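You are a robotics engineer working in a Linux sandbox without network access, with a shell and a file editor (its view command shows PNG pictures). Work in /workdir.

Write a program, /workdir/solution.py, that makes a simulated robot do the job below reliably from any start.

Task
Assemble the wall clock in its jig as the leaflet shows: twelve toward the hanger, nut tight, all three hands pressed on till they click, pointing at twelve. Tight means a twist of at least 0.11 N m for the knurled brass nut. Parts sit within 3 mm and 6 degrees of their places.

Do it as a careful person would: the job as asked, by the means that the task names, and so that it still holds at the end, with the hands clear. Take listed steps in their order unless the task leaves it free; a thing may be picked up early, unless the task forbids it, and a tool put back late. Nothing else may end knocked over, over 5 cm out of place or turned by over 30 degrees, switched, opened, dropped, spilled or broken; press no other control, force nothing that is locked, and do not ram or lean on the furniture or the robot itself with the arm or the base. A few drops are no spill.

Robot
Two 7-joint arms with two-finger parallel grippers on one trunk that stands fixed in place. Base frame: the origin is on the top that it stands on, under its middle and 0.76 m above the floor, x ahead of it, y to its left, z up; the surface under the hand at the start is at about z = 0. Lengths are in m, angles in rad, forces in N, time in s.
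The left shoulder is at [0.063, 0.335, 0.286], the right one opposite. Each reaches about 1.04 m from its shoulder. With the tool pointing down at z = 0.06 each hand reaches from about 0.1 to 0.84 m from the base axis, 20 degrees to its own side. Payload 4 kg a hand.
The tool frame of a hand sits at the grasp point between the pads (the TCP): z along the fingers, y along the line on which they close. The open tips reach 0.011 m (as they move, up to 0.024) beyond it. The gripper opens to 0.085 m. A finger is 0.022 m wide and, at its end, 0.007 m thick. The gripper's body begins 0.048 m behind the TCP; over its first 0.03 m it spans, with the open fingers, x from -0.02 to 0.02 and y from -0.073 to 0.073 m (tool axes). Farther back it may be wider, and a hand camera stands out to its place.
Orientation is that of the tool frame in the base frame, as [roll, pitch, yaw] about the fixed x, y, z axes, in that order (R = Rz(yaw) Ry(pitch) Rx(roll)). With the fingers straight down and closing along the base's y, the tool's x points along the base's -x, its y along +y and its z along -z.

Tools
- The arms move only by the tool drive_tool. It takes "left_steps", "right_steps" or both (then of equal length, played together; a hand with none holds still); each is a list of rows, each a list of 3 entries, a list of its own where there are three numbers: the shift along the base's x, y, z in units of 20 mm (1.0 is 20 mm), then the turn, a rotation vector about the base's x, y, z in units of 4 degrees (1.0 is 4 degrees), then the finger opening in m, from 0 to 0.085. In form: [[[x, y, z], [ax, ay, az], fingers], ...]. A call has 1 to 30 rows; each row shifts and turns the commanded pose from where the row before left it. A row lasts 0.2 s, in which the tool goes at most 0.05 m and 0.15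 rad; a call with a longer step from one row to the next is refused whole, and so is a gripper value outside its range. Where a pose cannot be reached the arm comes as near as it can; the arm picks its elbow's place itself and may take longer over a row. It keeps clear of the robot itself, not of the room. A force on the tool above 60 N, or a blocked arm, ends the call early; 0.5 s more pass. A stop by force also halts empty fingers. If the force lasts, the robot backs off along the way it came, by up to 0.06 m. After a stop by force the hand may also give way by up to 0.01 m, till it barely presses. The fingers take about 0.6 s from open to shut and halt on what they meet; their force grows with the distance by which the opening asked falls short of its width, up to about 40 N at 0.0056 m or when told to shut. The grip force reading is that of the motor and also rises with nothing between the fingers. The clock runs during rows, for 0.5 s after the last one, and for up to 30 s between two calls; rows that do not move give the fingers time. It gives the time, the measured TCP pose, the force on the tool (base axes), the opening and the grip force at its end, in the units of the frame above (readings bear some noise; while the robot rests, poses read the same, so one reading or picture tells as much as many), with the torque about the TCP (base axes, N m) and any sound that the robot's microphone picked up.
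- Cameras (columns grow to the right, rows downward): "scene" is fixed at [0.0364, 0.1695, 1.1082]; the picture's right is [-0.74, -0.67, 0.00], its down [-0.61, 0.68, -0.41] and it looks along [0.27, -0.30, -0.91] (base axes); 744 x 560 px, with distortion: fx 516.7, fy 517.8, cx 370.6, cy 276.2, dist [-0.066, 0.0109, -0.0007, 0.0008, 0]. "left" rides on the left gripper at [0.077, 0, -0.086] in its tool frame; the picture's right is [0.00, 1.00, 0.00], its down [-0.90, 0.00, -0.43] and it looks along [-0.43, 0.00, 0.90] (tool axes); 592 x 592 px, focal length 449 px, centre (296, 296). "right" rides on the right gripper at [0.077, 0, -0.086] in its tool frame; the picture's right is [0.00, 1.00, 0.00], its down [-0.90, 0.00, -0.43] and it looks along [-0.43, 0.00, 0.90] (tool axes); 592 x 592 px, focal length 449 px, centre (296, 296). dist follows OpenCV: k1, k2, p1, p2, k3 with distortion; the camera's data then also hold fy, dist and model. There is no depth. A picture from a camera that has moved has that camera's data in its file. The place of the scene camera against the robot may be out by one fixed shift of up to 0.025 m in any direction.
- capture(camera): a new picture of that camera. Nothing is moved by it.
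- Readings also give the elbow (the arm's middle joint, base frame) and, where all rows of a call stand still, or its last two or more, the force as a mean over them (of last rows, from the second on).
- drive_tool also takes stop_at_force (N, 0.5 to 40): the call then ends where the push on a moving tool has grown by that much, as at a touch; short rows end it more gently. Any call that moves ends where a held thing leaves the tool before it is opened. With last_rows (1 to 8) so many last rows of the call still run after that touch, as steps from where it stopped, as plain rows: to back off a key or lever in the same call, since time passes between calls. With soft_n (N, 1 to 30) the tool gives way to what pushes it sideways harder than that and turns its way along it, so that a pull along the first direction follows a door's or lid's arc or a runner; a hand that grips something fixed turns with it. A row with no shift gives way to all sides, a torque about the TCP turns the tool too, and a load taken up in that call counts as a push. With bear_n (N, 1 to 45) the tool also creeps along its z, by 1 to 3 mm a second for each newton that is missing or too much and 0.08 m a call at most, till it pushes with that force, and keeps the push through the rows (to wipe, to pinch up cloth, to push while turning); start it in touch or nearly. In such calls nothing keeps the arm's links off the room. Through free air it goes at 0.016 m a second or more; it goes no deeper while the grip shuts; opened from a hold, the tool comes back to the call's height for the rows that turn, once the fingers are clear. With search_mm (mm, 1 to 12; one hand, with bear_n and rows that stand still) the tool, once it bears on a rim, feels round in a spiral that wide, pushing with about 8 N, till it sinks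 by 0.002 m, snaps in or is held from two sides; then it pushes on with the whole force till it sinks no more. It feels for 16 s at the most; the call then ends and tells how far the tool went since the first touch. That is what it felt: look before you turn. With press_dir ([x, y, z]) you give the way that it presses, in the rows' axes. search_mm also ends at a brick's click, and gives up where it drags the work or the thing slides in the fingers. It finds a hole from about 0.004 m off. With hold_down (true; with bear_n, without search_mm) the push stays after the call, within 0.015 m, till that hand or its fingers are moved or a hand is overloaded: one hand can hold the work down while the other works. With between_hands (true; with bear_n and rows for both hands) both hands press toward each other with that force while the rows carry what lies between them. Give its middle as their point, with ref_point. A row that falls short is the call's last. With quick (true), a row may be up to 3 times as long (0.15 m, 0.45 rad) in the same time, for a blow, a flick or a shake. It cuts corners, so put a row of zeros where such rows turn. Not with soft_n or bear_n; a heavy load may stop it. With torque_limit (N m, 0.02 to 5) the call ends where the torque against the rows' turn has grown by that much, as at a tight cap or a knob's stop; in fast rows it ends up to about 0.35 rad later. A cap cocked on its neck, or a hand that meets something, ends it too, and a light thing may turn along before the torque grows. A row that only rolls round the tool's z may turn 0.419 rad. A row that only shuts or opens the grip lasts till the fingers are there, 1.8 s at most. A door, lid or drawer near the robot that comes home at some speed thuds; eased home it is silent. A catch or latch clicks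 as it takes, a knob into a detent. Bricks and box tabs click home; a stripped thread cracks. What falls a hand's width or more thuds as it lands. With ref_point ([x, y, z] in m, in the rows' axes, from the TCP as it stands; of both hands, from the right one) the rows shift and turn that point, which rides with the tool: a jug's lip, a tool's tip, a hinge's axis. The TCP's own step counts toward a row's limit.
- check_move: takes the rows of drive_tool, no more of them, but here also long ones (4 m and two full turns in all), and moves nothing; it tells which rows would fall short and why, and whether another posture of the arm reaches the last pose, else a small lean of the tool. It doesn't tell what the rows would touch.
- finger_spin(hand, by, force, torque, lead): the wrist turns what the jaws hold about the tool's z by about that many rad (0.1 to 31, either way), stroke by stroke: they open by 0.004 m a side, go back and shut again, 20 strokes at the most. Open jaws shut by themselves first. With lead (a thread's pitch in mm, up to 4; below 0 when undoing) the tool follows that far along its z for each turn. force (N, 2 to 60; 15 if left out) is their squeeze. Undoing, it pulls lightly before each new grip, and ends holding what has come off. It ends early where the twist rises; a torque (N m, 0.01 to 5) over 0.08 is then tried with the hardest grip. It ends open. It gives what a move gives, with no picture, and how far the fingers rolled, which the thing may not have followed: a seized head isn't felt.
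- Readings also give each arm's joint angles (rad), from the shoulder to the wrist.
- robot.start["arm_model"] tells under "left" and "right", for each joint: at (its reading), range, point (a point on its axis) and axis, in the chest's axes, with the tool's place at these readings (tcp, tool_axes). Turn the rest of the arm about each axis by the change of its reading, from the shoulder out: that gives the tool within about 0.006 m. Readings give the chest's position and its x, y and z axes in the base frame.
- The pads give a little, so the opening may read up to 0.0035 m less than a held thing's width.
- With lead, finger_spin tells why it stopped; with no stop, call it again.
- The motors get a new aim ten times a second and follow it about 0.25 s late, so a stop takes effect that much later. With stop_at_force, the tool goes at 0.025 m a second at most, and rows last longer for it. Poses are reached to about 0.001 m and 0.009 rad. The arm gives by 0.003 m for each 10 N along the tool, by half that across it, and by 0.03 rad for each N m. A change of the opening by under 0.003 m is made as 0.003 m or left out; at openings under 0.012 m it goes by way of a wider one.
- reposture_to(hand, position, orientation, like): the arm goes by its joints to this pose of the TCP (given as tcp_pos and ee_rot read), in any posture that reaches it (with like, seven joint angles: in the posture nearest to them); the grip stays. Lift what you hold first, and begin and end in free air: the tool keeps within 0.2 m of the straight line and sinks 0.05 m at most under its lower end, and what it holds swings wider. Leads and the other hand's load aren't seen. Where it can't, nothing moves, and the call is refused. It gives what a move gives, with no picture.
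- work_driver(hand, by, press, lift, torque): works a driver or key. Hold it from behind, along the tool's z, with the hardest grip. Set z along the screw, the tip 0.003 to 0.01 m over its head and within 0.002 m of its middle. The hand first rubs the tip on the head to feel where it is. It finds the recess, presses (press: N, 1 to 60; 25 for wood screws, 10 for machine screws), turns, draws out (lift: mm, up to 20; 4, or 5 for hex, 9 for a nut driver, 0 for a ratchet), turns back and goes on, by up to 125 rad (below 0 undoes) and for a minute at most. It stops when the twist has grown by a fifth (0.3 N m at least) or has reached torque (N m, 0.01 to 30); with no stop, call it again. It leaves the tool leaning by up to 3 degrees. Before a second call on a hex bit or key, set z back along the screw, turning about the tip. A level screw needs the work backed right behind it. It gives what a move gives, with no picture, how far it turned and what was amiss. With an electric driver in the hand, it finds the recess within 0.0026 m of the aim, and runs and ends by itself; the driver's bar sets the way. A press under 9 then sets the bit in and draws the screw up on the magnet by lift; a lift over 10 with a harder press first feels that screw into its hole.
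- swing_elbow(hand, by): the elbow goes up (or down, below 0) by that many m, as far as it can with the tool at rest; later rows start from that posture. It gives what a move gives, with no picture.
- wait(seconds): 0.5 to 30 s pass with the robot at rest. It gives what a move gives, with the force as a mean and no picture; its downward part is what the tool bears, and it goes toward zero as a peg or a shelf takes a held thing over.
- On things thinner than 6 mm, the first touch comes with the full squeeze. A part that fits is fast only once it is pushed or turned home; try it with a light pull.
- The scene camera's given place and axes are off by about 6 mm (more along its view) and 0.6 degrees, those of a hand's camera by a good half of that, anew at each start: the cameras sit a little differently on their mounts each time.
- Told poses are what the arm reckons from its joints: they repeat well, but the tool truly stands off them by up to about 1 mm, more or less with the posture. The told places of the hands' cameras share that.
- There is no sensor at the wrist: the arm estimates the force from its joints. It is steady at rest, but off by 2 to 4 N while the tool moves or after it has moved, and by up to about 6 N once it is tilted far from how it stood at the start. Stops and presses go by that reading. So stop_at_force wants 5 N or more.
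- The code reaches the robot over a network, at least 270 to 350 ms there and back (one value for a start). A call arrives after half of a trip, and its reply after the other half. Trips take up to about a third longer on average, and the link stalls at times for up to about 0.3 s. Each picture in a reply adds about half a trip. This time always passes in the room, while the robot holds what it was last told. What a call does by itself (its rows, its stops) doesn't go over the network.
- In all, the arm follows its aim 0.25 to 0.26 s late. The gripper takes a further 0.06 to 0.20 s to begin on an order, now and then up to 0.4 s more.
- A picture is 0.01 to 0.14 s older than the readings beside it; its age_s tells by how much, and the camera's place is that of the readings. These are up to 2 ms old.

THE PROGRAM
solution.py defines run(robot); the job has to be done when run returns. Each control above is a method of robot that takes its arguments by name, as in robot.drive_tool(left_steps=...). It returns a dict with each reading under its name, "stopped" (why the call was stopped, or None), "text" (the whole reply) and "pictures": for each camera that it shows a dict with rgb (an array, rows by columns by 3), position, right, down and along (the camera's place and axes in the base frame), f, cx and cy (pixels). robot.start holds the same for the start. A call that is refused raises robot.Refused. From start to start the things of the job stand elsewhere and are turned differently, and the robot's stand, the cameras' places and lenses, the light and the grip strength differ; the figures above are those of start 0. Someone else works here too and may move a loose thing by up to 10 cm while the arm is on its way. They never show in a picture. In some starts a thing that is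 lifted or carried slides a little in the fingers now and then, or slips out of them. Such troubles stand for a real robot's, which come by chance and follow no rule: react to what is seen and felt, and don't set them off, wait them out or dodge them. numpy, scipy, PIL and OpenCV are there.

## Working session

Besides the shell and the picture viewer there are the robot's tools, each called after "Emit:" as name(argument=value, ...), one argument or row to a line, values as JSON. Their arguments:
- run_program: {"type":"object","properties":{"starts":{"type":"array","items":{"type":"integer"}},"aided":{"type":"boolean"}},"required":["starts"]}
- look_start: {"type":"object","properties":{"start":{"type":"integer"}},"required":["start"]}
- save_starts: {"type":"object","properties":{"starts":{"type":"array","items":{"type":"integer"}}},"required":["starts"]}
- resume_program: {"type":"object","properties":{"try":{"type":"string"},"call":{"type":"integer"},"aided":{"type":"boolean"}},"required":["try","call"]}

Start 0 reads:
clock: 0.0
left_tcp_pos: [0.4576, 0.0527, 0.3783]
left_ee_rot: [3.138, 0.002, 3.138]
left_force: [0.0, 0.0, 0.0]
left_torque: [0.0, 0.0, 0.0]
left_width: 0.0853
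left_finger_force: 0.1
left_joint angles: [0.576, 0.421, -0.058, 1.094, 0.028, 1.628, 2.519]
left_elbow: [0.207, 0.241, 0.67]
right_tcp_pos: [0.4207, -0.3439, 0.3629]
right_ee_rot: [-3.141, 0.002, -3.14]
right_force: [0.0, 0.0, 0.0]
right_torque: [0.0, 0.0, 0.0]
right_width: 0.0853
right_finger_force: 0.1
right_joint angles: [-2.246, -0.71, -1.243, 1.532, -0.689, 1.812, -2.236]
right_elbow: [0.2272, -0.1059, 0.601]
chest position: [-0.0002, 0.0, 0.2858]
chest axes: [[1.0, -0.0002, 0.0], [0.0002, 1.0, 0.0], [0.0, 0.0, 1.0]]
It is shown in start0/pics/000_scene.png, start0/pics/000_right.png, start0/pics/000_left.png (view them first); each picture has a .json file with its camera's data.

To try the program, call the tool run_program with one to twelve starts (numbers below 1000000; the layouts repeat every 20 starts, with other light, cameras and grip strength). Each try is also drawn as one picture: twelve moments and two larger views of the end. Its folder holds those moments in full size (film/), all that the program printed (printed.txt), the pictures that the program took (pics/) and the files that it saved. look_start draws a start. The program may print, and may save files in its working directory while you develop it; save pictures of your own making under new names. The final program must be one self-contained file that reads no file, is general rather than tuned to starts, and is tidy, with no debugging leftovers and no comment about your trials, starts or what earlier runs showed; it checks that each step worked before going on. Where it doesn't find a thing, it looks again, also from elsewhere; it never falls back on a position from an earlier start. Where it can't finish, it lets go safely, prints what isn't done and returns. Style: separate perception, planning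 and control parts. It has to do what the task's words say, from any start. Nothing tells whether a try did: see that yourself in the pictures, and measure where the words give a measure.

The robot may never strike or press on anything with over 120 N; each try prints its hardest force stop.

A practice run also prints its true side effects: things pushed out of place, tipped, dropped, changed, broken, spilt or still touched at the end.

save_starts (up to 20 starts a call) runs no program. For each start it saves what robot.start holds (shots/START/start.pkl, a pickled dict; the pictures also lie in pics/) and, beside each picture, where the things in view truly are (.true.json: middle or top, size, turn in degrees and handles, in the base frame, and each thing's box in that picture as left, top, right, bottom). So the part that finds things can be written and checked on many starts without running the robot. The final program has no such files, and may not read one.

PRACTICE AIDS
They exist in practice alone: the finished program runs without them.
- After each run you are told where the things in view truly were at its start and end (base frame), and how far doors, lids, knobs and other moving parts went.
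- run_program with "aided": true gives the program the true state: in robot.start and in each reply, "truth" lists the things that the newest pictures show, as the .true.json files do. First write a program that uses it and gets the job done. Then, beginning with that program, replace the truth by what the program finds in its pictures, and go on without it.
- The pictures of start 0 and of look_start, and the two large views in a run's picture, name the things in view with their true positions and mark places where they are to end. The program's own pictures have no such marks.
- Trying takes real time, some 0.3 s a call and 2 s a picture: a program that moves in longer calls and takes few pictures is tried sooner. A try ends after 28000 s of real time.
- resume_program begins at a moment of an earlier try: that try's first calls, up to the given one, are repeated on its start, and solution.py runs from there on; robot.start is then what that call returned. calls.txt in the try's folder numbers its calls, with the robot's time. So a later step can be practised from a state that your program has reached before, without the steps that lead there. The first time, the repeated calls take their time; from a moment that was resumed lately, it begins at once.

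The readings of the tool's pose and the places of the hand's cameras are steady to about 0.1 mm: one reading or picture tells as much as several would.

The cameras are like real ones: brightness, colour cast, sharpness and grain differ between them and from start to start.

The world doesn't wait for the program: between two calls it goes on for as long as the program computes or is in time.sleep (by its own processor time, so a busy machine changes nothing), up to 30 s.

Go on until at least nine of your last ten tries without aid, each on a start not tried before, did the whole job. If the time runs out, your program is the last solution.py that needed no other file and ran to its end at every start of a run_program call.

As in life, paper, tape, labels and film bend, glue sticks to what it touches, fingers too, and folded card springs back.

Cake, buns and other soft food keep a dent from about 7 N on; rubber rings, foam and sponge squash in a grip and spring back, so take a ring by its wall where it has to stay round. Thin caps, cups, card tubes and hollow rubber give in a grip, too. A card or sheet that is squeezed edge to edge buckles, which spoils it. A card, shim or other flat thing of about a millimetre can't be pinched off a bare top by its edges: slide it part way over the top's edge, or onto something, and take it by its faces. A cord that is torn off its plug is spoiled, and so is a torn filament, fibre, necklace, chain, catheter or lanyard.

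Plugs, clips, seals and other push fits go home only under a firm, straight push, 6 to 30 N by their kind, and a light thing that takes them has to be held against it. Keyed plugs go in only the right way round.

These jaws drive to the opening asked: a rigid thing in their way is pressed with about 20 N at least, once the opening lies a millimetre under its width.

```bash
cd /workdir; ls -laR . | head -50; cat start0/pics/*.json; nproc; free -g; python3 -c "import cv2, scipy, numpy; print(cv2.__version__, scipy.__version__, numpy.__version__)"; python3 --version
```

```text
.:
total 16
drwxr-xr-x  4 agent agent 4096 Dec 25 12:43 .
drwxr-xr-x 22 root  root  4096 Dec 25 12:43 ..
drwxr-xr-x  2 agent agent 4096 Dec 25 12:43 pics
drwxr-xr-x  3 agent agent 4096 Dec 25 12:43 start0

./pics:
total 8
drwxr-xr-x 2 agent agent 4096 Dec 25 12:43 .
drwxr-xr-x 4 agent agent 4096 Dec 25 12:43 ..

./start0:
total 12
drwxr-xr-x 3 agent agent 4096 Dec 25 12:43 .
drwxr-xr-x 4 agent agent 4096 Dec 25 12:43 ..
drwxr-xr-x 2 agent agent 4096 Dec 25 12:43 pics

./start0/pics:
total 1604
drwxr-xr-x 2 agent agent   4096 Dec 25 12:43 .
drwxr-xr-x 3 agent agent   4096 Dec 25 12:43 ..
-rw-r--r-- 1 agent agent    194 Jan  1  1970 000_left.json
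-rw-r--r-- 1 agent agent 432125 Jan  1  1970 000_left.png
-rw-r--r-- 1 agent agent    194 Jan  1  1970 000_right.json
-rw-r--r-- 1 agent agent 549828 Jan  1  1970 000_right.png
-rw-r--r-- 1 agent agent    276 Jan  1  1970 000_scene.json
-rw-r--r-- 1 agent agent 632693 Jan  1  1970 000_scene.png
{"position": [0.3798, 0.0539, 0.4646], "right": [0.002, 1.0, 0.0034], "down": [0.9018, -0.0033, 0.4323], "along": [0.4323, 0.0022, -0.9018], "f": 449.3, "cx": 296.0, "cy": 296.0, "age_s": 0.118}{"position": [0.3436, -0.3435, 0.4491], "right": [-0.0017, 1.0, -0.0007], "down": [0.9021, 0.0019, 0.4314], "along": [0.4314, 0.0, -0.9021], "f": 449.3, "cx": 296.0, "cy": 296.0, "age_s": 0.094}{"position": [0.0364, 0.1695, 1.1082], "right": [-0.7435, -0.6687, 0.0], "down": [-0.6107, 0.679, -0.4074], "along": [0.2724, -0.3029, -0.9133], "f": 516.7, "cx": 370.6, "cy": 276.2, "fy": 517.8, "dist": [-0.066, 0.0109, -0.0007, 0.0008, 0], "model": "radial", "age_s": 0.096}2
               total        used        free      shared  buff/cache   available
Mem:               3           0           3           0           0           3
Swap:              0           0           0
4.12.0 1.16.1 2.3.5
Python 3.13.15
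```

View /workdir/start0/pics/000_scene.png

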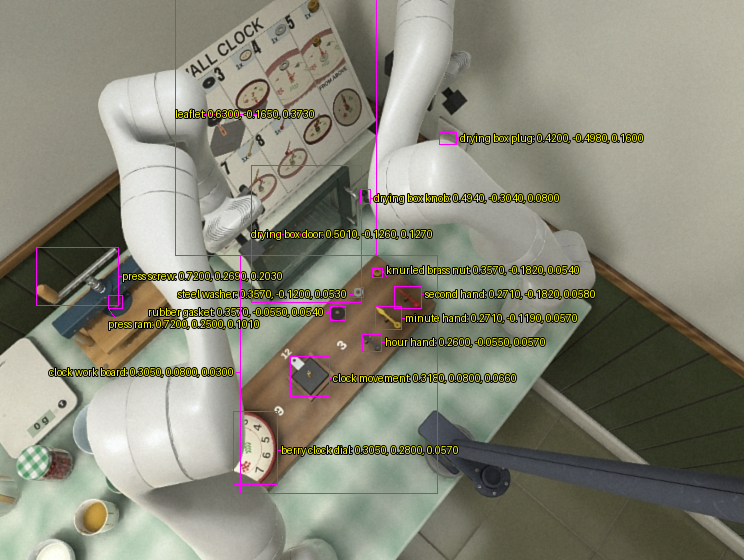

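View /workdir/start0/pics/000_right.png

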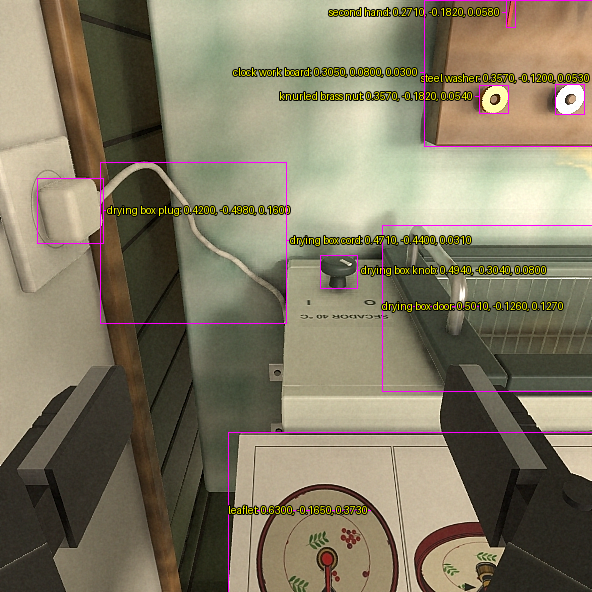

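View /workdir/start0/pics/000_left.png

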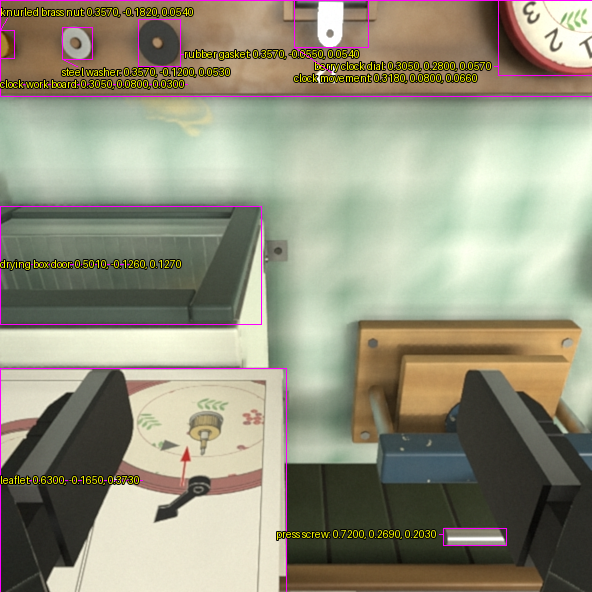

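Emit:
save_starts(
  starts=[0,1,2,3,4,5,6,7,8,9,10,11,12,13,14,15,16,17,18,19],
)

```text
shots/0: start.pkl, pics/000_scene.true.json, pics/000_right.true.json, pics/000_left.true.json
shots/1: start.pkl, pics/000_scene.true.json, pics/000_right.true.json, pics/000_left.true.json
shots/2: start.pkl, pics/000_scene.true.json, pics/000_right.true.json, pics/000_left.true.json
shots/3: start.pkl, pics/000_scene.true.json, pics/000_right.true.json, pics/000_left.true.json
shots/4: start.pkl, pics/000_scene.true.json, pics/000_right.true.json, pics/000_left.true.json
shots/5: start.pkl, pics/000_scene.true.json, pics/000_right.true.json, pics/000_left.true.json
shots/6: start.pkl, pics/000_scene.true.json, pics/000_right.true.json, pics/000_left.true.json
shots/7: start.pkl, pics/000_scene.true.json, pics/000_right.true.json, pics/000_left.true.json
shots/8: start.pkl, pics/000_scene.true.json, pics/000_right.true.json, pics/000_left.true.json
shots/9: start.pkl, pics/000_scene.true.json, pics/000_right.true.json, pics/000_left.true.json
shots/10: start.pkl, pics/000_scene.true.json, pics/000_right.true.json, pics/000_left.true.json
shots/11: start.pkl, pics/000_scene.true.json, pics/000_right.true.json, pics/000_left.true.json
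shots/12: start.pkl, pics/000_scene.true.json, pics/000_right.true.json, pics/000_left.true.json
shots/13: start.pkl, pics/000_scene.true.json, pics/000_right.true.json, pics/000_left.true.json
shots/14: start.pkl, pics/000_scene.true.json, pics/000_right.true.json, pics/000_left.true.json
shots/15: start.pkl, pics/000_scene.true.json, pics/000_right.true.json, pics/000_left.true.json
shots/16: start.pkl, pics/000_scene.true.json, pics/000_right.true.json, pics/000_left.true.json
shots/17: start.pkl, pics/000_scene.true.json, pics/000_right.true.json, pics/000_left.true.json
shots/18: start.pkl, pics/000_scene.true.json, pics/000_right.true.json, pics/000_left.true.json
shots/19: start.pkl, pics/000_scene.true.json, pics/000_right.true.json, pics/000_left.true.json
```

```bash
cd /workdir; ls shots/0 shots/0/pics; cat shots/0/pics/000_scene.true.json; python3 -c "
import pickle
d=pickle.load(open('shots/0/start.pkl','rb'))
for k,v in d.items():
    if k=='pictures':
        for c,p in v.items(): print(c,{a:(b.shape if a=='rgb' else b) for a,b in p.items()})
    else: print(k,':',v)
"
```

```text
shots/0:
pics
start.pkl

shots/0/pics:
000_left.json
000_left.png
000_left.true.json
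000_right.json
000_right.png
000_right.true.json
000_scene.json
000_scene.png
000_scene.true.json
{"time_s": 0.0, "things": [{"name": "rubber gasket", "centre": [0.357, -0.055, 0.054], "size": [0.032, 0.032, 0.003], "yaw": -90.0, "tilt": 0, "foot_top_z": [0.052, 0.055], "box": [330, 306, 345, 320]}, {"name": "berry clock dial", "centre": [0.305, 0.28, 0.057], "size": [0.15, 0.15, 0.014], "yaw": -55.0, "tilt": 0, "foot_top_z": [0.05, 0.064], "box": [233, 411, 277, 484]}, {"name": "steel washer", "centre": [0.357, -0.12, 0.053], "size": [0.022, 0.022, 0.002], "yaw": -90.0, "tilt": 0, "foot_top_z": [0.052, 0.054], "box": [353, 287, 363, 297]}, {"name": "knurled brass nut", "centre": [0.357, -0.182, 0.054], "size": [0.02, 0.02, 0.008], "yaw": -90.0, "tilt": 0, "foot_top_z": [0.05, 0.058], "box": [372, 268, 382, 277]}, {"name": "hour hand", "centre": [0.26, -0.055, 0.057], "size": [0.015, 0.049, 0.006], "yaw": -90.0, "tilt": 0, "foot_top_z": [0.054, 0.06], "box": [362, 334, 381, 351]}, {"name": "minute hand", "centre": [0.271, -0.119, 0.057], "size": [0.014, 0.07, 0.006], "yaw": -90.0, "tilt": 0, "foot_top_z": [0.054, 0.06], "box": [375, 306, 401, 329]}, {"name": "second hand", "centre": [0.271, -0.182, 0.058], "size": [0.014, 0.071, 0.008], "yaw": -90.0, "tilt": 0, "foot_top_z": [0.054, 0.062], "box": [394, 286, 421, 308]}, {"name": "drying box plug", "centre": [0.42, -0.498, 0.16], "size": [0.036, 0.04, 0.043], "yaw": 180.0, "tilt": 90, "foot_top_z": [0.14, 0.18], "box": [439, 132, 456, 144]}, {"name": "leaflet", "centre": [0.63, -0.165, 0.373], "size": [0.42, 0.193, 0.265], "yaw": -90.0, "tilt": 0, "foot_top_z": [0.24, 0.505], "box": [175, -21, 376, 255]}, {"name": "drying box knob", "centre": [0.494, -0.304, 0.08], "handles": [[0.49, -0.304, 0.08]], "moves": "turns", "axis":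 [1.0, 0.0, 0.0], "pivot": [0.51, -0.304, 0.08], "now": -35.0, "shut_open": [-35.0, 35.0], "box": [360, 189, 370, 203]}, {"name": "drying box door", "centre": [0.501, -0.126, 0.127], "handles": [[0.46, -0.236, 0.127]], "moves": "turns", "axis": [0.0, 0.0, -1.0], "pivot": [0.496, 0.018, 0.016], "now": 0.0, "shut_open": [0.0, 110.0], "box": [251, 165, 361, 302]}, {"name": "drying box cord", "centre": [0.471, -0.44, 0.031], "corners": [[0.57, -0.351, 0.04], [0.57, -0.351, 0.04], [0.412, -0.484, 0.038], [0.417, -0.487, 0.088]], "top_z": 0.13}, {"name": "clock movement", "centre": [0.318, 0.08, 0.066], "size": [0.056, 0.082, 0.052], "yaw": -90.0, "tilt": 0, "foot_top_z": [0.04, 0.092], "box": [290, 356, 329, 396]}, {"name": "press screw", "centre": [0.72, 0.269, 0.203], "handles": [[0.72, 0.316, 0.245]], "moves": "turns", "axis": [0.0, 0.0, -1.0], "pivot": [0.72, 0.25, 0.06], "now": 0.0, "shut_open": [0.0, 1620.0], "box": [36, 247, 118, 305]}, {"name": "clock work board", "centre": [0.305, 0.08, 0.03], "size": [0.6, 0.18, 0.059], "yaw": -90.0, "tilt": 0, "foot_top_z": [0.0, 0.059], "box": [240, 255, 437, 493]}, {"name": "press ram", "centre": [0.72, 0.25, 0.101], "moves": "slides", "axis": [0.0, 0.0, -1.0], "now": 0.0, "shut_open": [0.0, 0.036], "box": [108, 295, 122, 308]}]}stopped : None
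text : clock: 0.0
left_tcp_pos: [0.4576, 0.0527, 0.3783]
left_ee_rot: [3.138, 0.002, 3.138]
left_force: [0.0, 0.0, 0.0]
left_torque: [0.0, 0.0, 0.0]
left_width: 0.0853
left_finger_force: 0.1
left_joint angles: [0.576, 0.421, -0.058, 1.094, 0.028, 1.628, 2.519]
left_elbow: [0.207, 0.241, 0.67]
right_tcp_pos: [0.4207, -0.3439, 0.3629]
right_ee_rot: [-3.141, 0.002, -3.14]
right_force: [0.0, 0.0, 0.0]
right_torque: [0.0, 0.0, 0.0]
right_width: 0.0853
right_finger_force: 0.1
right_joint angles: [-2.246, -0.71, -1.243, 1.532, -0.689, 1.812, -2.236]
right_elbow: [0.2272, -0.1059, 0.601]
chest position: [-0.0002, 0.0, 0.2858]
chest axes: [[1.0, -0.0002, 0.0], [0.0002, 1.0, 0.0], [0.0, 0.0, 1.0]]
clock : 0.0
left_tcp_pos : [0.4576, 0.0527, 0.3783]
left_ee_rot : [3.138, 0.002, 3.138]
left_force : [0.0, 0.0, 0.0]
left_torque : [0.0, 0.0, 0.0]
left_width : 0.0853
left_finger_force : 0.1
left_joint angles : [0.576, 0.421, -0.058, 1.094, 0.028, 1.628, 2.519]
left_elbow : [0.207, 0.241, 0.67]
right_tcp_pos : [0.4207, -0.3439, 0.3629]
right_ee_rot : [-3.141, 0.002, -3.14]
right_force : [0.0, 0.0, 0.0]
right_torque : [0.0, 0.0, 0.0]
right_width : 0.0853
right_finger_force : 0.1
right_joint angles : [-2.246, -0.71, -1.243, 1.532, -0.689, 1.812, -2.236]
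right_elbow : [0.2272, -0.1059, 0.601]
chest position : [-0.0002, 0.0, 0.2858]
chest axes : [[1.0, -0.0002, 0.0], [0.0002, 1.0, 0.0], [0.0, 0.0, 1.0]]
scene {'position': array([0.0364, 0.1695, 1.1082]), 'right': array([-0.7435, -0.6687,  0.    ]), 'down': array([-0.6107,  0.679 , -0.4074]), 'along': array([ 0.2724, -0.3029, -0.9133]), 'f': 516.7, 'cx': 370.6, 'cy': 276.2, 'fy': 517.8, 'dist': array([-0.066 ,  0.0109, -0.0007,  0.0008,  0.    ]), 'model': 'radial', 'age_s': 0.096, 'rgb': (560, 744, 3)}
right {'position': array([ 0.3436, -0.3435,  0.4491]), 'right': array([-1.7e-03,  1.0e+00, -7.0e-04]), 'down': array([0.9021, 0.0019, 0.4314]), 'along': array([ 0.4314,  0.    , -0.9021]), 'f': 449.3, 'cx': 296.0, 'cy': 296.0, 'age_s': 0.094, 'rgb': (592, 592, 3)}
left {'position': array([0.3798, 0.0539, 0.4646]), 'right': array([0.002 , 1.    , 0.0034]), 'down': array([ 0.9018, -0.0033,  0.4323]), 'along': array([ 0.4323,  0.0022, -0.9018]), 'f': 449.3, 'cx': 296.0, 'cy': 296.0, 'age_s': 0.118, 'rgb': (592, 592, 3)}
arm_model : {'left': {'at': [0.57578, 0.42045, -0.0569, 1.09467, 0.02758, 1.62787, 2.51816], 'range': [[-3.05433, 3.05433], [-2.19911, 2.19911], [-3.05433, 3.05433], [0.03491, 2.53073], [-3.05433, 3.05433], [-2.04204, 2.04204], [-3.05433, 3.05433]], 'point': [[0.06, 0.33, -0.1283], [0.0629, 0.3345, 0.0], [0.1384, 0.2931, 0.1921], [0.2067, 0.2412, 0.3843], [0.3715, 0.1141, 0.3962], [0.4571, 0.0519, 0.4021], [0.4573, 0.0524, 0.2347]], 'axis': [[0.0, 0.0, -1.0], [0.5444, 0.8388, 0.0], [0.3423, -0.2222, 0.9129], [0.5872, 0.8091, -0.0232], [0.8088, -0.5853, 0.0563], [0.5861, 0.8103, 0.0043], [0.0019, 0.004, -1.0]], 'slides': [False, False, False, False, False, False, False], 'tcp': [0.4576, 0.053, 0.0926], 'tool_axes': [[-1.0, 0.0028, -0.0019], [0.0028, 1.0, 0.004],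 [0.0019, 0.004, -1.0]]}, 'right': {'at': [-2.24694, -0.71, -1.24233, 1.53222, -0.68923, 1.81148, -2.23664], 'range': [[-3.05433, 3.05433], [-2.19911, 2.19911], [-3.05433, 3.05433], [0.03491, 2.53073], [-3.05433, 3.05433], [-2.04204, 2.04204], [-3.05433, 3.05433]], 'point': [[0.06, -0.33, -0.1283], [0.0558, -0.3266, 0.0], [0.1366, -0.2157, 0.1596], [0.2269, -0.1064, 0.3152], [0.3566, -0.2632, 0.3611], [0.4203, -0.3439, 0.3865], [0.4206, -0.3438, 0.219]], 'axis': [[0.0, 0.0, 1.0], [0.78, -0.6258, 0.0], [-0.4079, -0.5084, -0.7584], [0.7008, 0.3581, -0.617], [-0.6005, 0.763, -0.2393], [0.7857, 0.6186, 0.0007], [-0.0011, 0.0003, 1.0]], 'slides': [False, False, False, False, False, False, False], 'tcp': [0.4208, -0.3439, 0.077], 'tool_axes': [[-1.0, -0.0012, -0.0011], [-0.0012, 1.0, -0.0003], [0.0011, -0.0003, -1.0]]}}
```

```bash
cd /workdir; mkdir -p view; python3 -c "
import cv2, numpy as np
for g in range(4):
    ims=[cv2.imread(f'shots/{i}/pics/000_scene.png') for i in range(g*5,g*5+5)]
    print([im.shape for im in ims])
ims=[cv2.resize(cv2.imread(f'shots/{i}/pics/000_scene.png'),(744,560)) for i in range(20)]
for g in range(4):
    s=ims[g*6:g*6+6]
    while len(s)<6: s.append(np.zeros_like(ims[0]))
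    cv2.imwrite(f'view/scenes{g}.png',np.vstack([np.hstack(s[0:2]),np.hstack(s[2:4]),np.hstack(s[4:6])]))
"
```

```text
[(560, 744, 3), (560, 744, 3), (560, 744, 3), (560, 744, 3), (560, 744, 3)]
[(560, 744, 3), (560, 744, 3), (560, 744, 3), (560, 744, 3), (560, 744, 3)]
[(560, 744, 3), (560, 744, 3), (560, 744, 3), (560, 744, 3), (560, 744, 3)]
[(560, 744, 3), (560, 744, 3), (560, 744, 3), (560, 744, 3), (560, 744, 3)]
```

View /workdir/view/scenes0.png

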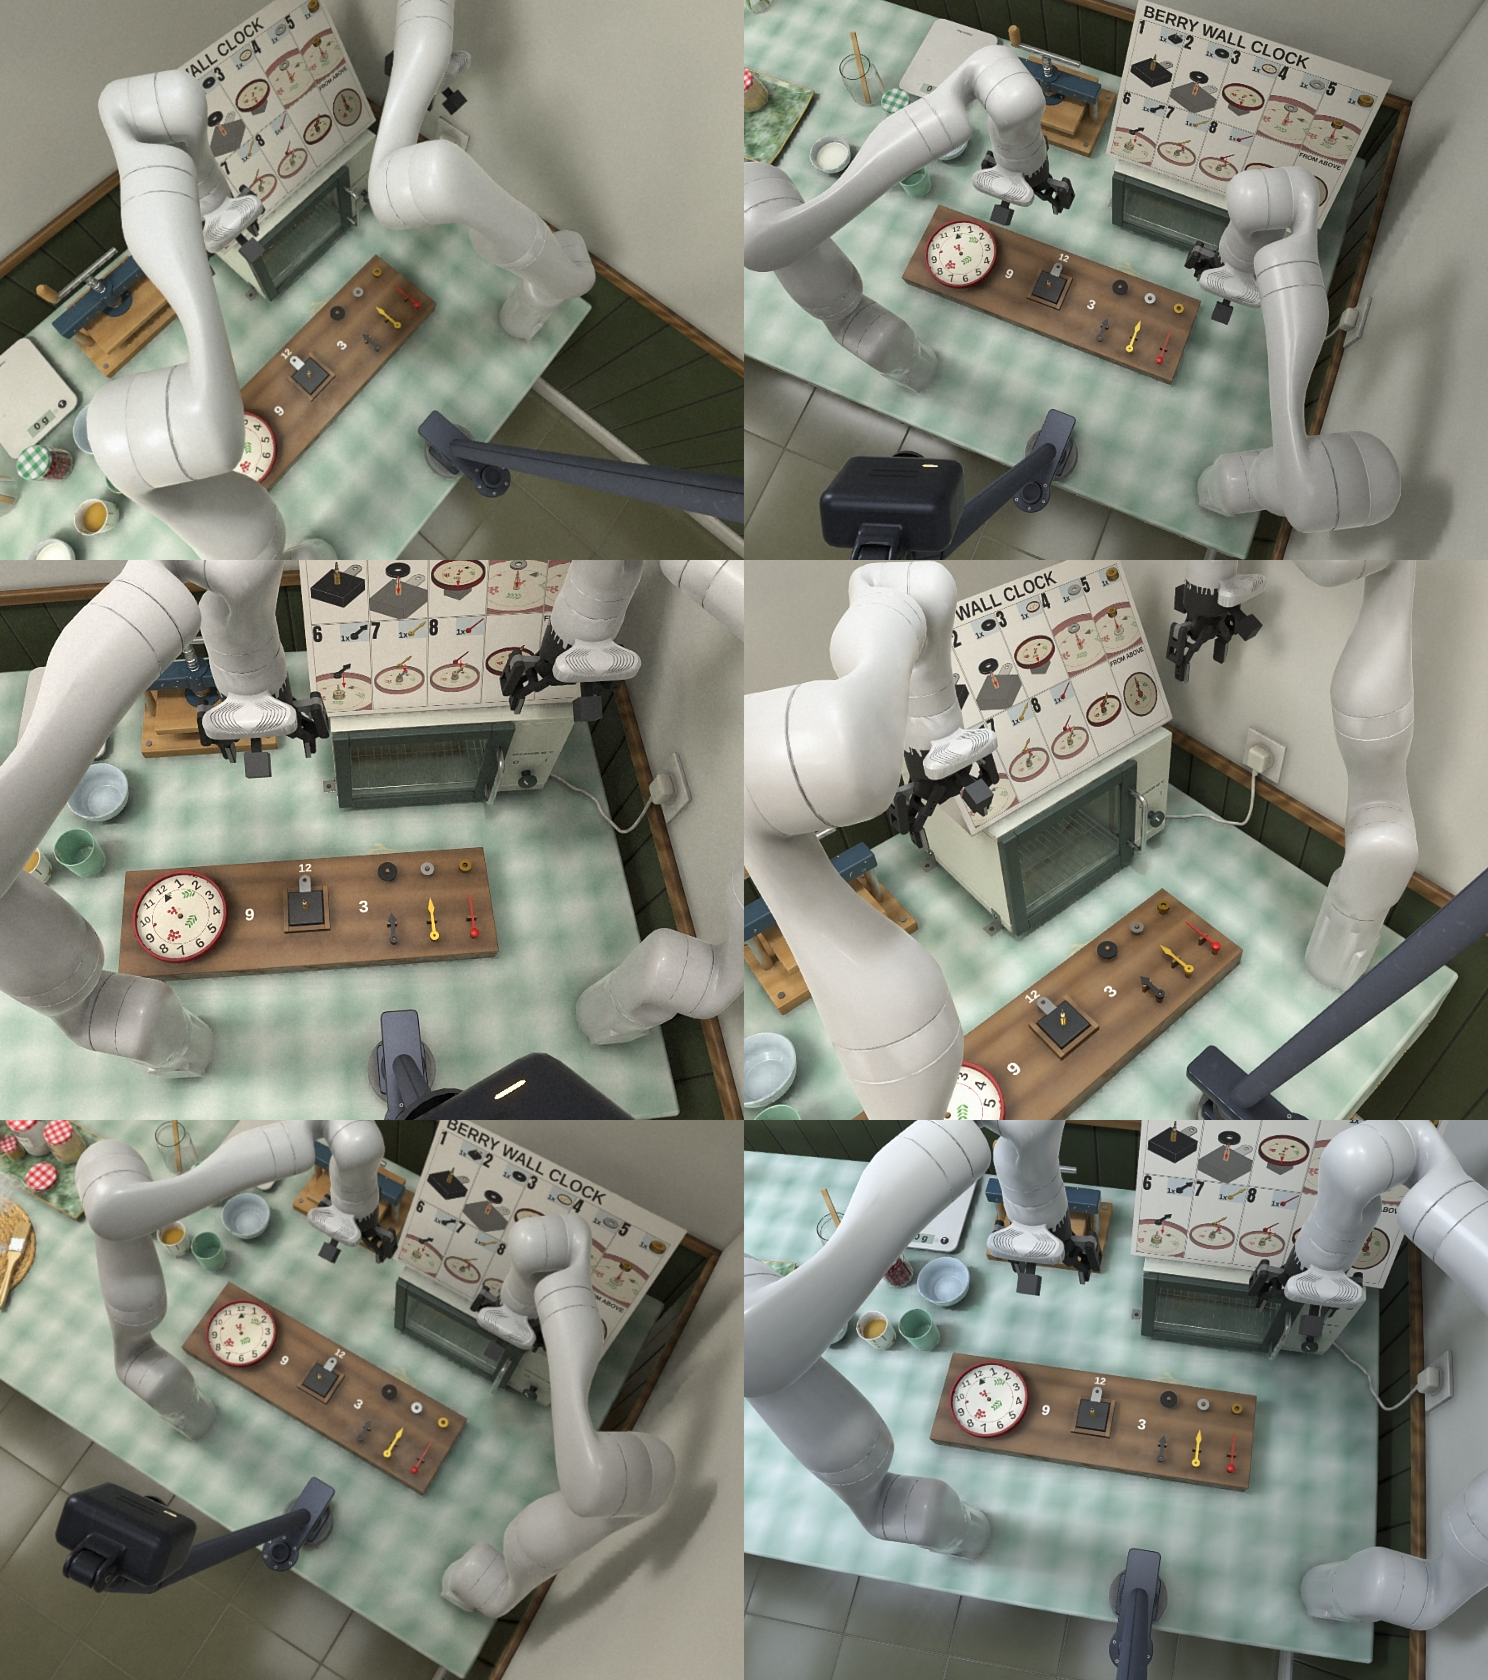

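```bash
cd /workdir; python3 -c "
import json,pickle
for i in range(20):
    T={}
    for c in ['scene','left','right']:
        for t in json.load(open(f'shots/{i}/pics/000_{c}.true.json'))['things']: T[t['name']]=t
    d=pickle.load(open(f'shots/{i}/start.pkl','rb'))
    print('==',i,'L',d['left_tcp_pos'],'R',d['right_tcp_pos'],'chest',d['chest position'], 'cam',d['pictures']['scene']['position'])
    s=''
    for n,t in T.items():
        if any(k in n for k in ['gasket','dial','washer','nut','hand','movement','board','leaflet']):
            s+=f\"{n}:{t['centre']} {t.get('yaw')}; \"
    print(s)
    if i<3: print([n for n in T])
"
```

```text
== 0 L [0.4576, 0.0527, 0.3783] R [0.4207, -0.3439, 0.3629] chest [-0.0002, 0.0, 0.2858] cam [0.0364 0.1695 1.1082]
rubber gasket:[0.357, -0.055, 0.054] -90.0; berry clock dial:[0.305, 0.28, 0.057] -55.0; steel washer:[0.357, -0.12, 0.053] -90.0; knurled brass nut:[0.357, -0.182, 0.054] -90.0; hour hand:[0.26, -0.055, 0.057] -90.0; minute hand:[0.271, -0.119, 0.057] -90.0; second hand:[0.271, -0.182, 0.058] -90.0; leaflet:[0.63, -0.165, 0.373] -90.0; clock movement:[0.318, 0.08, 0.066] -90.0; clock work board:[0.305, 0.08, 0.03] -90.0; 
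['rubber gasket', 'berry clock dial', 'steel washer', 'knurled brass nut', 'hour hand', 'minute hand', 'second hand', 'drying box plug', 'leaflet', 'drying box knob', 'drying box door', 'drying box cord', 'clock movement', 'press screw', 'clock work board', 'press ram']
== 1 L [0.3449, 0.1503, 0.3856] R [0.3221, -0.1956, 0.3837] chest [0.0, 0.0001, 0.2857] cam [-0.0806 -0.1445  1.4414]
rubber gasket:[0.357, -0.005, 0.054] -90.0; berry clock dial:[0.305, 0.33, 0.057] -55.0; steel washer:[0.357, -0.07, 0.053] -90.0; knurled brass nut:[0.357, -0.132, 0.054] -90.0; hour hand:[0.26, -0.005, 0.057] -90.0; minute hand:[0.271, -0.069, 0.057] -90.0; second hand:[0.271, -0.132, 0.058] -90.0; leaflet:[0.63, -0.115, 0.373] -90.0; clock movement:[0.318, 0.13, 0.066] -90.0; clock work board:[0.305, 0.13, 0.03] -90.0; 
['rubber gasket', 'berry clock dial', 'steel washer', 'knurled brass nut', 'hour hand', 'minute hand', 'second hand', 'leaflet', 'drying box door', 'clock movement', 'drying box plug', 'drying box knob', 'clock work board', 'drying box cord']
== 2 L [0.3479, 0.1425, 0.3813] R [0.4043, -0.2205, 0.3639] chest [-0.0001, -0.0001, 0.2858] cam [-0.1007  0.0614  1.105 ]
rubber gasket:[0.307, -0.005, 0.054] -90.0; berry clock dial:[0.255, 0.33, 0.057] -55.0; steel washer:[0.307, -0.07, 0.053] -90.0; knurled brass nut:[0.307, -0.132, 0.054] -90.0; hour hand:[0.21, -0.005, 0.057] -90.0; minute hand:[0.221, -0.069, 0.057] -90.0; second hand:[0.221, -0.132, 0.058] -90.0; leaflet:[0.58, -0.115, 0.373] -90.0; clock movement:[0.268, 0.13, 0.066] -90.0; clock work board:[0.255, 0.13, 0.03] -90.0; 
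['rubber gasket', 'berry clock dial', 'steel washer', 'knurled brass nut', 'hour hand', 'minute hand', 'second hand', 'leaflet', 'drying box door', 'drying box knob', 'drying box plug', 'clock movement', 'clock work board', 'drying box cord', 'press screw']
== 3 L [0.4511, 0.0868, 0.3208] R [0.4547, -0.4015, 0.351] chest [-0.0, 0.0002, 0.2858] cam [-0.1671  0.3759  0.9642]
rubber gasket:[0.307, -0.055, 0.054] -90.0; berry clock dial:[0.255, 0.28, 0.057] -55.0; steel washer:[0.307, -0.12, 0.053] -90.0; knurled brass nut:[0.307, -0.182, 0.054] -90.0; hour hand:[0.211, -0.055, 0.057] -90.0; minute hand:[0.221, -0.119, 0.057] -90.0; second hand:[0.222, -0.182, 0.058] -90.0; leaflet:[0.58, -0.165, 0.373] -90.0; clock movement:[0.268, 0.08, 0.066] -90.0; clock work board:[0.255, 0.08, 0.03] -90.0; 
== 4 L [0.4386, 0.1408, 0.3292] R [0.4294, -0.1644, 0.3234] chest [0.0, -0.0, 0.2858] cam [-0.0507 -0.2253  1.4435]
rubber gasket:[0.307, -0.005, 0.054] -90.0; berry clock dial:[0.255, 0.33, 0.057] -55.0; steel washer:[0.307, -0.07, 0.053] -90.0; knurled brass nut:[0.307, -0.132, 0.054] -90.0; hour hand:[0.21, -0.005, 0.057] -90.0; minute hand:[0.221, -0.069, 0.057] -90.0; second hand:[0.221, -0.132, 0.058] -90.0; leaflet:[0.58, -0.115, 0.373] -90.0; clock movement:[0.268, 0.13, 0.066] -90.0; clock work board:[0.255, 0.13, 0.03] -90.0; 
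== 5 L [0.4174, 0.1923, 0.3567] R [0.4303, -0.1627, 0.3238] chest [0.0001, 0.0, 0.2858] cam [-0.0121  0.0033  1.1146]
rubber gasket:[0.357, -0.005, 0.054] -90.0; berry clock dial:[0.305, 0.33, 0.057] -55.0; steel washer:[0.357, -0.07, 0.053] -90.0; knurled brass nut:[0.357, -0.132, 0.054] -90.0; hour hand:[0.26, -0.005, 0.057] -90.0; minute hand:[0.271, -0.069, 0.057] -90.0; second hand:[0.271, -0.132, 0.058] -90.0; leaflet:[0.63, -0.115, 0.373] -90.0; clock movement:[0.318, 0.13, 0.066] -90.0; clock work board:[0.305, 0.13, 0.03] -90.0; 
== 6 L [0.4334, 0.153, 0.3575] R [0.4258, -0.1733, 0.2906] chest [0.0001, 0.0, 0.2858] cam [ 0.1062 -0.252   1.0898]
rubber gasket:[0.307, -0.005, 0.054] -90.0; berry clock dial:[0.255, 0.33, 0.057] -55.0; steel washer:[0.307, -0.07, 0.053] -90.0; knurled brass nut:[0.307, -0.132, 0.054] -90.0; hour hand:[0.21, -0.005, 0.057] -90.0; minute hand:[0.221, -0.069, 0.057] -90.0; second hand:[0.221, -0.132, 0.058] -90.0; leaflet:[0.58, -0.115, 0.373] -90.0; clock movement:[0.268, 0.13, 0.066] -90.0; clock work board:[0.255, 0.13, 0.03] -90.0; 
== 7 L [0.365, 0.0916, 0.3657] R [0.4198, -0.1872, 0.2966] chest [0.0, -0.0001, 0.2856] cam [ 0.1326 -0.2555  1.0914]
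rubber gasket:[0.307, -0.005, 0.054] -90.0; berry clock dial:[0.255, 0.33, 0.057] -55.0; steel washer:[0.307, -0.07, 0.053] -90.0; knurled brass nut:[0.307, -0.132, 0.054] -90.0; hour hand:[0.211, -0.005, 0.057] -90.0; minute hand:[0.221, -0.069, 0.057] -90.0; second hand:[0.222, -0.132, 0.058] -90.0; leaflet:[0.58, -0.115, 0.373] -90.0; clock movement:[0.268, 0.13, 0.066] -90.0; clock work board:[0.255, 0.13, 0.03] -90.0; 
== 8 L [0.4296, 0.1656, 0.3471] R [0.4153, -0.1979, 0.3347] chest [-0.0, -0.0, 0.2858] cam [-0.4969  0.7798  1.0224]
rubber gasket:[0.307, -0.005, 0.054] -90.0; berry clock dial:[0.255, 0.33, 0.057] -55.0; steel washer:[0.307, -0.07, 0.053] -90.0; knurled brass nut:[0.307, -0.132, 0.054] -90.0; hour hand:[0.21, -0.005, 0.057] -90.0; minute hand:[0.221, -0.069, 0.057] -90.0; second hand:[0.221, -0.132, 0.058] -90.0; leaflet:[0.58, -0.115, 0.373] -90.0; clock movement:[0.268, 0.13, 0.066] -90.0; clock work board:[0.255, 0.13, 0.03] -90.0; 
== 9 L [0.3598, 0.1088, 0.3872] R [0.4243, -0.179, 0.2946] chest [0.0, 0.0, 0.2859] cam [-0.0845  0.0173  0.7787]
rubber gasket:[0.307, -0.005, 0.054] -90.0; berry clock dial:[0.255, 0.33, 0.057] -55.0; steel washer:[0.307, -0.07, 0.053] -90.0; knurled brass nut:[0.307, -0.132, 0.054] -90.0; hour hand:[0.211, -0.005, 0.057] -90.0; minute hand:[0.221, -0.069, 0.057] -90.0; second hand:[0.222, -0.132, 0.058] -90.0; leaflet:[0.58, -0.115, 0.373] -90.0; clock movement:[0.268, 0.13, 0.066] -90.0; clock work board:[0.255, 0.13, 0.03] -90.0; 
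== 10 L [0.3629, 0.0997, 0.3559] R [0.4115, -0.355, 0.2816] chest [0.0, -0.0001, 0.286] cam [0.0512 0.0796 1.1185]
rubber gasket:[0.357, -0.055, 0.054] -90.0; berry clock dial:[0.305, 0.28, 0.057] -55.0; steel washer:[0.357, -0.12, 0.053] -90.0; knurled brass nut:[0.357, -0.182, 0.054] -90.0; hour hand:[0.26, -0.055, 0.057] -90.0; minute hand:[0.271, -0.119, 0.057] -90.0; second hand:[0.271, -0.182, 0.058] -90.0; leaflet:[0.63, -0.165, 0.373] -90.0; clock movement:[0.318, 0.08, 0.066] -90.0; clock work board:[0.305, 0.08, 0.03] -90.0; 
== 11 L [0.4401, 0.1335, 0.293] R [0.4122, -0.2039, 0.3775] chest [-0.0, -0.0, 0.2859] cam [0.1551 0.1343 1.1545]
rubber gasket:[0.357, -0.005, 0.054] -90.0; berry clock dial:[0.305, 0.33, 0.057] -55.0; steel washer:[0.357, -0.07, 0.053] -90.0; knurled brass nut:[0.357, -0.132, 0.054] -90.0; hour hand:[0.26, -0.005, 0.057] -90.0; minute hand:[0.271, -0.069, 0.057] -90.0; second hand:[0.271, -0.132, 0.058] -90.0; leaflet:[0.63, -0.115, 0.373] -90.0; clock movement:[0.318, 0.13, 0.066] -90.0; clock work board:[0.305, 0.13, 0.03] -90.0; 
== 12 L [0.4479, 0.1051, 0.3101] R [0.3905, -0.2427, 0.3264] chest [-0.0001, -0.0002, 0.286] cam [-0.3787  0.6526  0.5455]
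rubber gasket:[0.307, -0.055, 0.054] -90.0; berry clock dial:[0.255, 0.28, 0.057] -55.0; steel washer:[0.307, -0.12, 0.053] -90.0; knurled brass nut:[0.307, -0.182, 0.054] -90.0; hour hand:[0.21, -0.055, 0.057] -90.0; minute hand:[0.221, -0.119, 0.057] -90.0; second hand:[0.221, -0.182, 0.058] -90.0; leaflet:[0.591, -0.167, 0.373] -89.0; clock movement:[0.268, 0.08, 0.066] -90.0; clock work board:[0.255, 0.08, 0.03] -90.0; 
== 13 L [0.5425, 0.031, 0.3135] R [0.4598, -0.4206, 0.2886] chest [-0.0002, -0.0, 0.2856] cam [-0.2401  0.6861  1.1056]
rubber gasket:[0.357, -0.105, 0.054] -90.0; berry clock dial:[0.305, 0.23, 0.057] -55.0; steel washer:[0.357, -0.17, 0.053] -90.0; knurled brass nut:[0.357, -0.232, 0.054] -90.0; hour hand:[0.26, -0.105, 0.057] -90.0; minute hand:[0.271, -0.169, 0.057] -90.0; second hand:[0.271, -0.232, 0.058] -90.0; leaflet:[0.63, -0.215, 0.373] -90.0; clock movement:[0.318, 0.03, 0.066] -90.0; 
== 14 L [0.3613, 0.1064, 0.3743] R [0.4204, -0.1885, 0.3251] chest [-0.0, -0.0001, 0.2857] cam [-0.116   0.0724  1.4646]
rubber gasket:[0.307, -0.005, 0.054] -90.0; berry clock dial:[0.255, 0.33, 0.057] -55.0; steel washer:[0.307, -0.07, 0.053] -90.0; knurled brass nut:[0.307, -0.132, 0.054] -90.0; hour hand:[0.211, -0.005, 0.057] -90.0; minute hand:[0.221, -0.069, 0.057] -90.0; second hand:[0.222, -0.132, 0.058] -90.0; leaflet:[0.573, -0.113, 0.373] -90.0; clock movement:[0.268, 0.13, 0.066] -90.0; clock work board:[0.255, 0.13, 0.03] -90.0; 
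== 15 L [0.4338, 0.1539, 0.3529] R [0.3517, -0.133, 0.3788] chest [0.0001, 0.0002, 0.2858] cam [0.1323 0.205  1.1447]
rubber gasket:[0.357, -0.005, 0.054] -90.0; berry clock dial:[0.305, 0.33, 0.057] -55.0; steel washer:[0.357, -0.07, 0.053] -90.0; knurled brass nut:[0.357, -0.132, 0.054] -90.0; hour hand:[0.26, -0.005, 0.057] -90.0; minute hand:[0.271, -0.069, 0.057] -90.0; second hand:[0.271, -0.132, 0.058] -90.0; leaflet:[0.63, -0.115, 0.373] -90.0; clock movement:[0.318, 0.13, 0.066] -90.0; clock work board:[0.305, 0.13, 0.03] -90.0; 
== 16 L [0.417, 0.1937, 0.3272] R [0.4081, -0.2121, 0.2947] chest [-0.0001, -0.0, 0.2859] cam [0.0877 0.3665 1.1087]
rubber gasket:[0.307, -0.005, 0.054] -90.0; berry clock dial:[0.255, 0.33, 0.057] -55.0; steel washer:[0.307, -0.07, 0.053] -90.0; knurled brass nut:[0.307, -0.132, 0.054] -90.0; hour hand:[0.21, -0.005, 0.057] -90.0; minute hand:[0.221, -0.069, 0.057] -90.0; second hand:[0.221, -0.132, 0.058] -90.0; leaflet:[0.58, -0.115, 0.373] -90.0; clock movement:[0.268, 0.13, 0.066] -90.0; clock work board:[0.255, 0.13, 0.03] -90.0; 
== 17 L [0.4372, 0.1411, 0.3241] R [0.4207, -0.1876, 0.3051] chest [0.0001, -0.0001, 0.2854] cam [-0.0191  0.0301  1.1296]
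rubber gasket:[0.307, -0.005, 0.054] -90.0; berry clock dial:[0.255, 0.33, 0.057] -55.0; steel washer:[0.307, -0.07, 0.053] -90.0; knurled brass nut:[0.307, -0.132, 0.054] -90.0; hour hand:[0.21, -0.005, 0.057] -90.0; minute hand:[0.221, -0.069, 0.057] -90.0; second hand:[0.221, -0.132, 0.058] -90.0; leaflet:[0.58, -0.115, 0.373] -90.0; clock movement:[0.268, 0.13, 0.066] -90.0; clock work board:[0.255, 0.13, 0.03] -90.0; 
== 18 L [0.4296, 0.1635, 0.3542] R [0.4171, -0.1943, 0.3397] chest [0.0, 0.0001, 0.2858] cam [-0.2041  0.532   0.9233]
rubber gasket:[0.307, -0.005, 0.054] -90.0; berry clock dial:[0.255, 0.33, 0.057] -55.0; steel washer:[0.307, -0.07, 0.053] -90.0; knurled brass nut:[0.307, -0.132, 0.054] -90.0; hour hand:[0.211, -0.005, 0.057] -90.0; minute hand:[0.221, -0.069, 0.057] -90.0; second hand:[0.222, -0.132, 0.058] -90.0; leaflet:[0.58, -0.115, 0.373] -90.0; clock movement:[0.268, 0.13, 0.066] -90.0; clock work board:[0.255, 0.13, 0.03] -90.0; 
== 19 L [0.3479, 0.1427, 0.3869] R [0.3277, -0.1845, 0.3778] chest [0.0001, -0.0001, 0.2861] cam [ 0.1306 -0.0159  1.148 ]
rubber gasket:[0.307, -0.005, 0.054] -90.0; berry clock dial:[0.255, 0.33, 0.057] -55.0; steel washer:[0.307, -0.07, 0.053] -90.0; knurled brass nut:[0.307, -0.132, 0.054] -90.0; hour hand:[0.21, -0.005, 0.057] -90.0; minute hand:[0.221, -0.069, 0.057] -90.0; second hand:[0.221, -0.132, 0.058] -90.0; leaflet:[0.587, -0.112, 0.373] -92.0; clock movement:[0.268, 0.13, 0.066] -90.0; clock work board:[0.255, 0.13, 0.03] -90.0; 
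```

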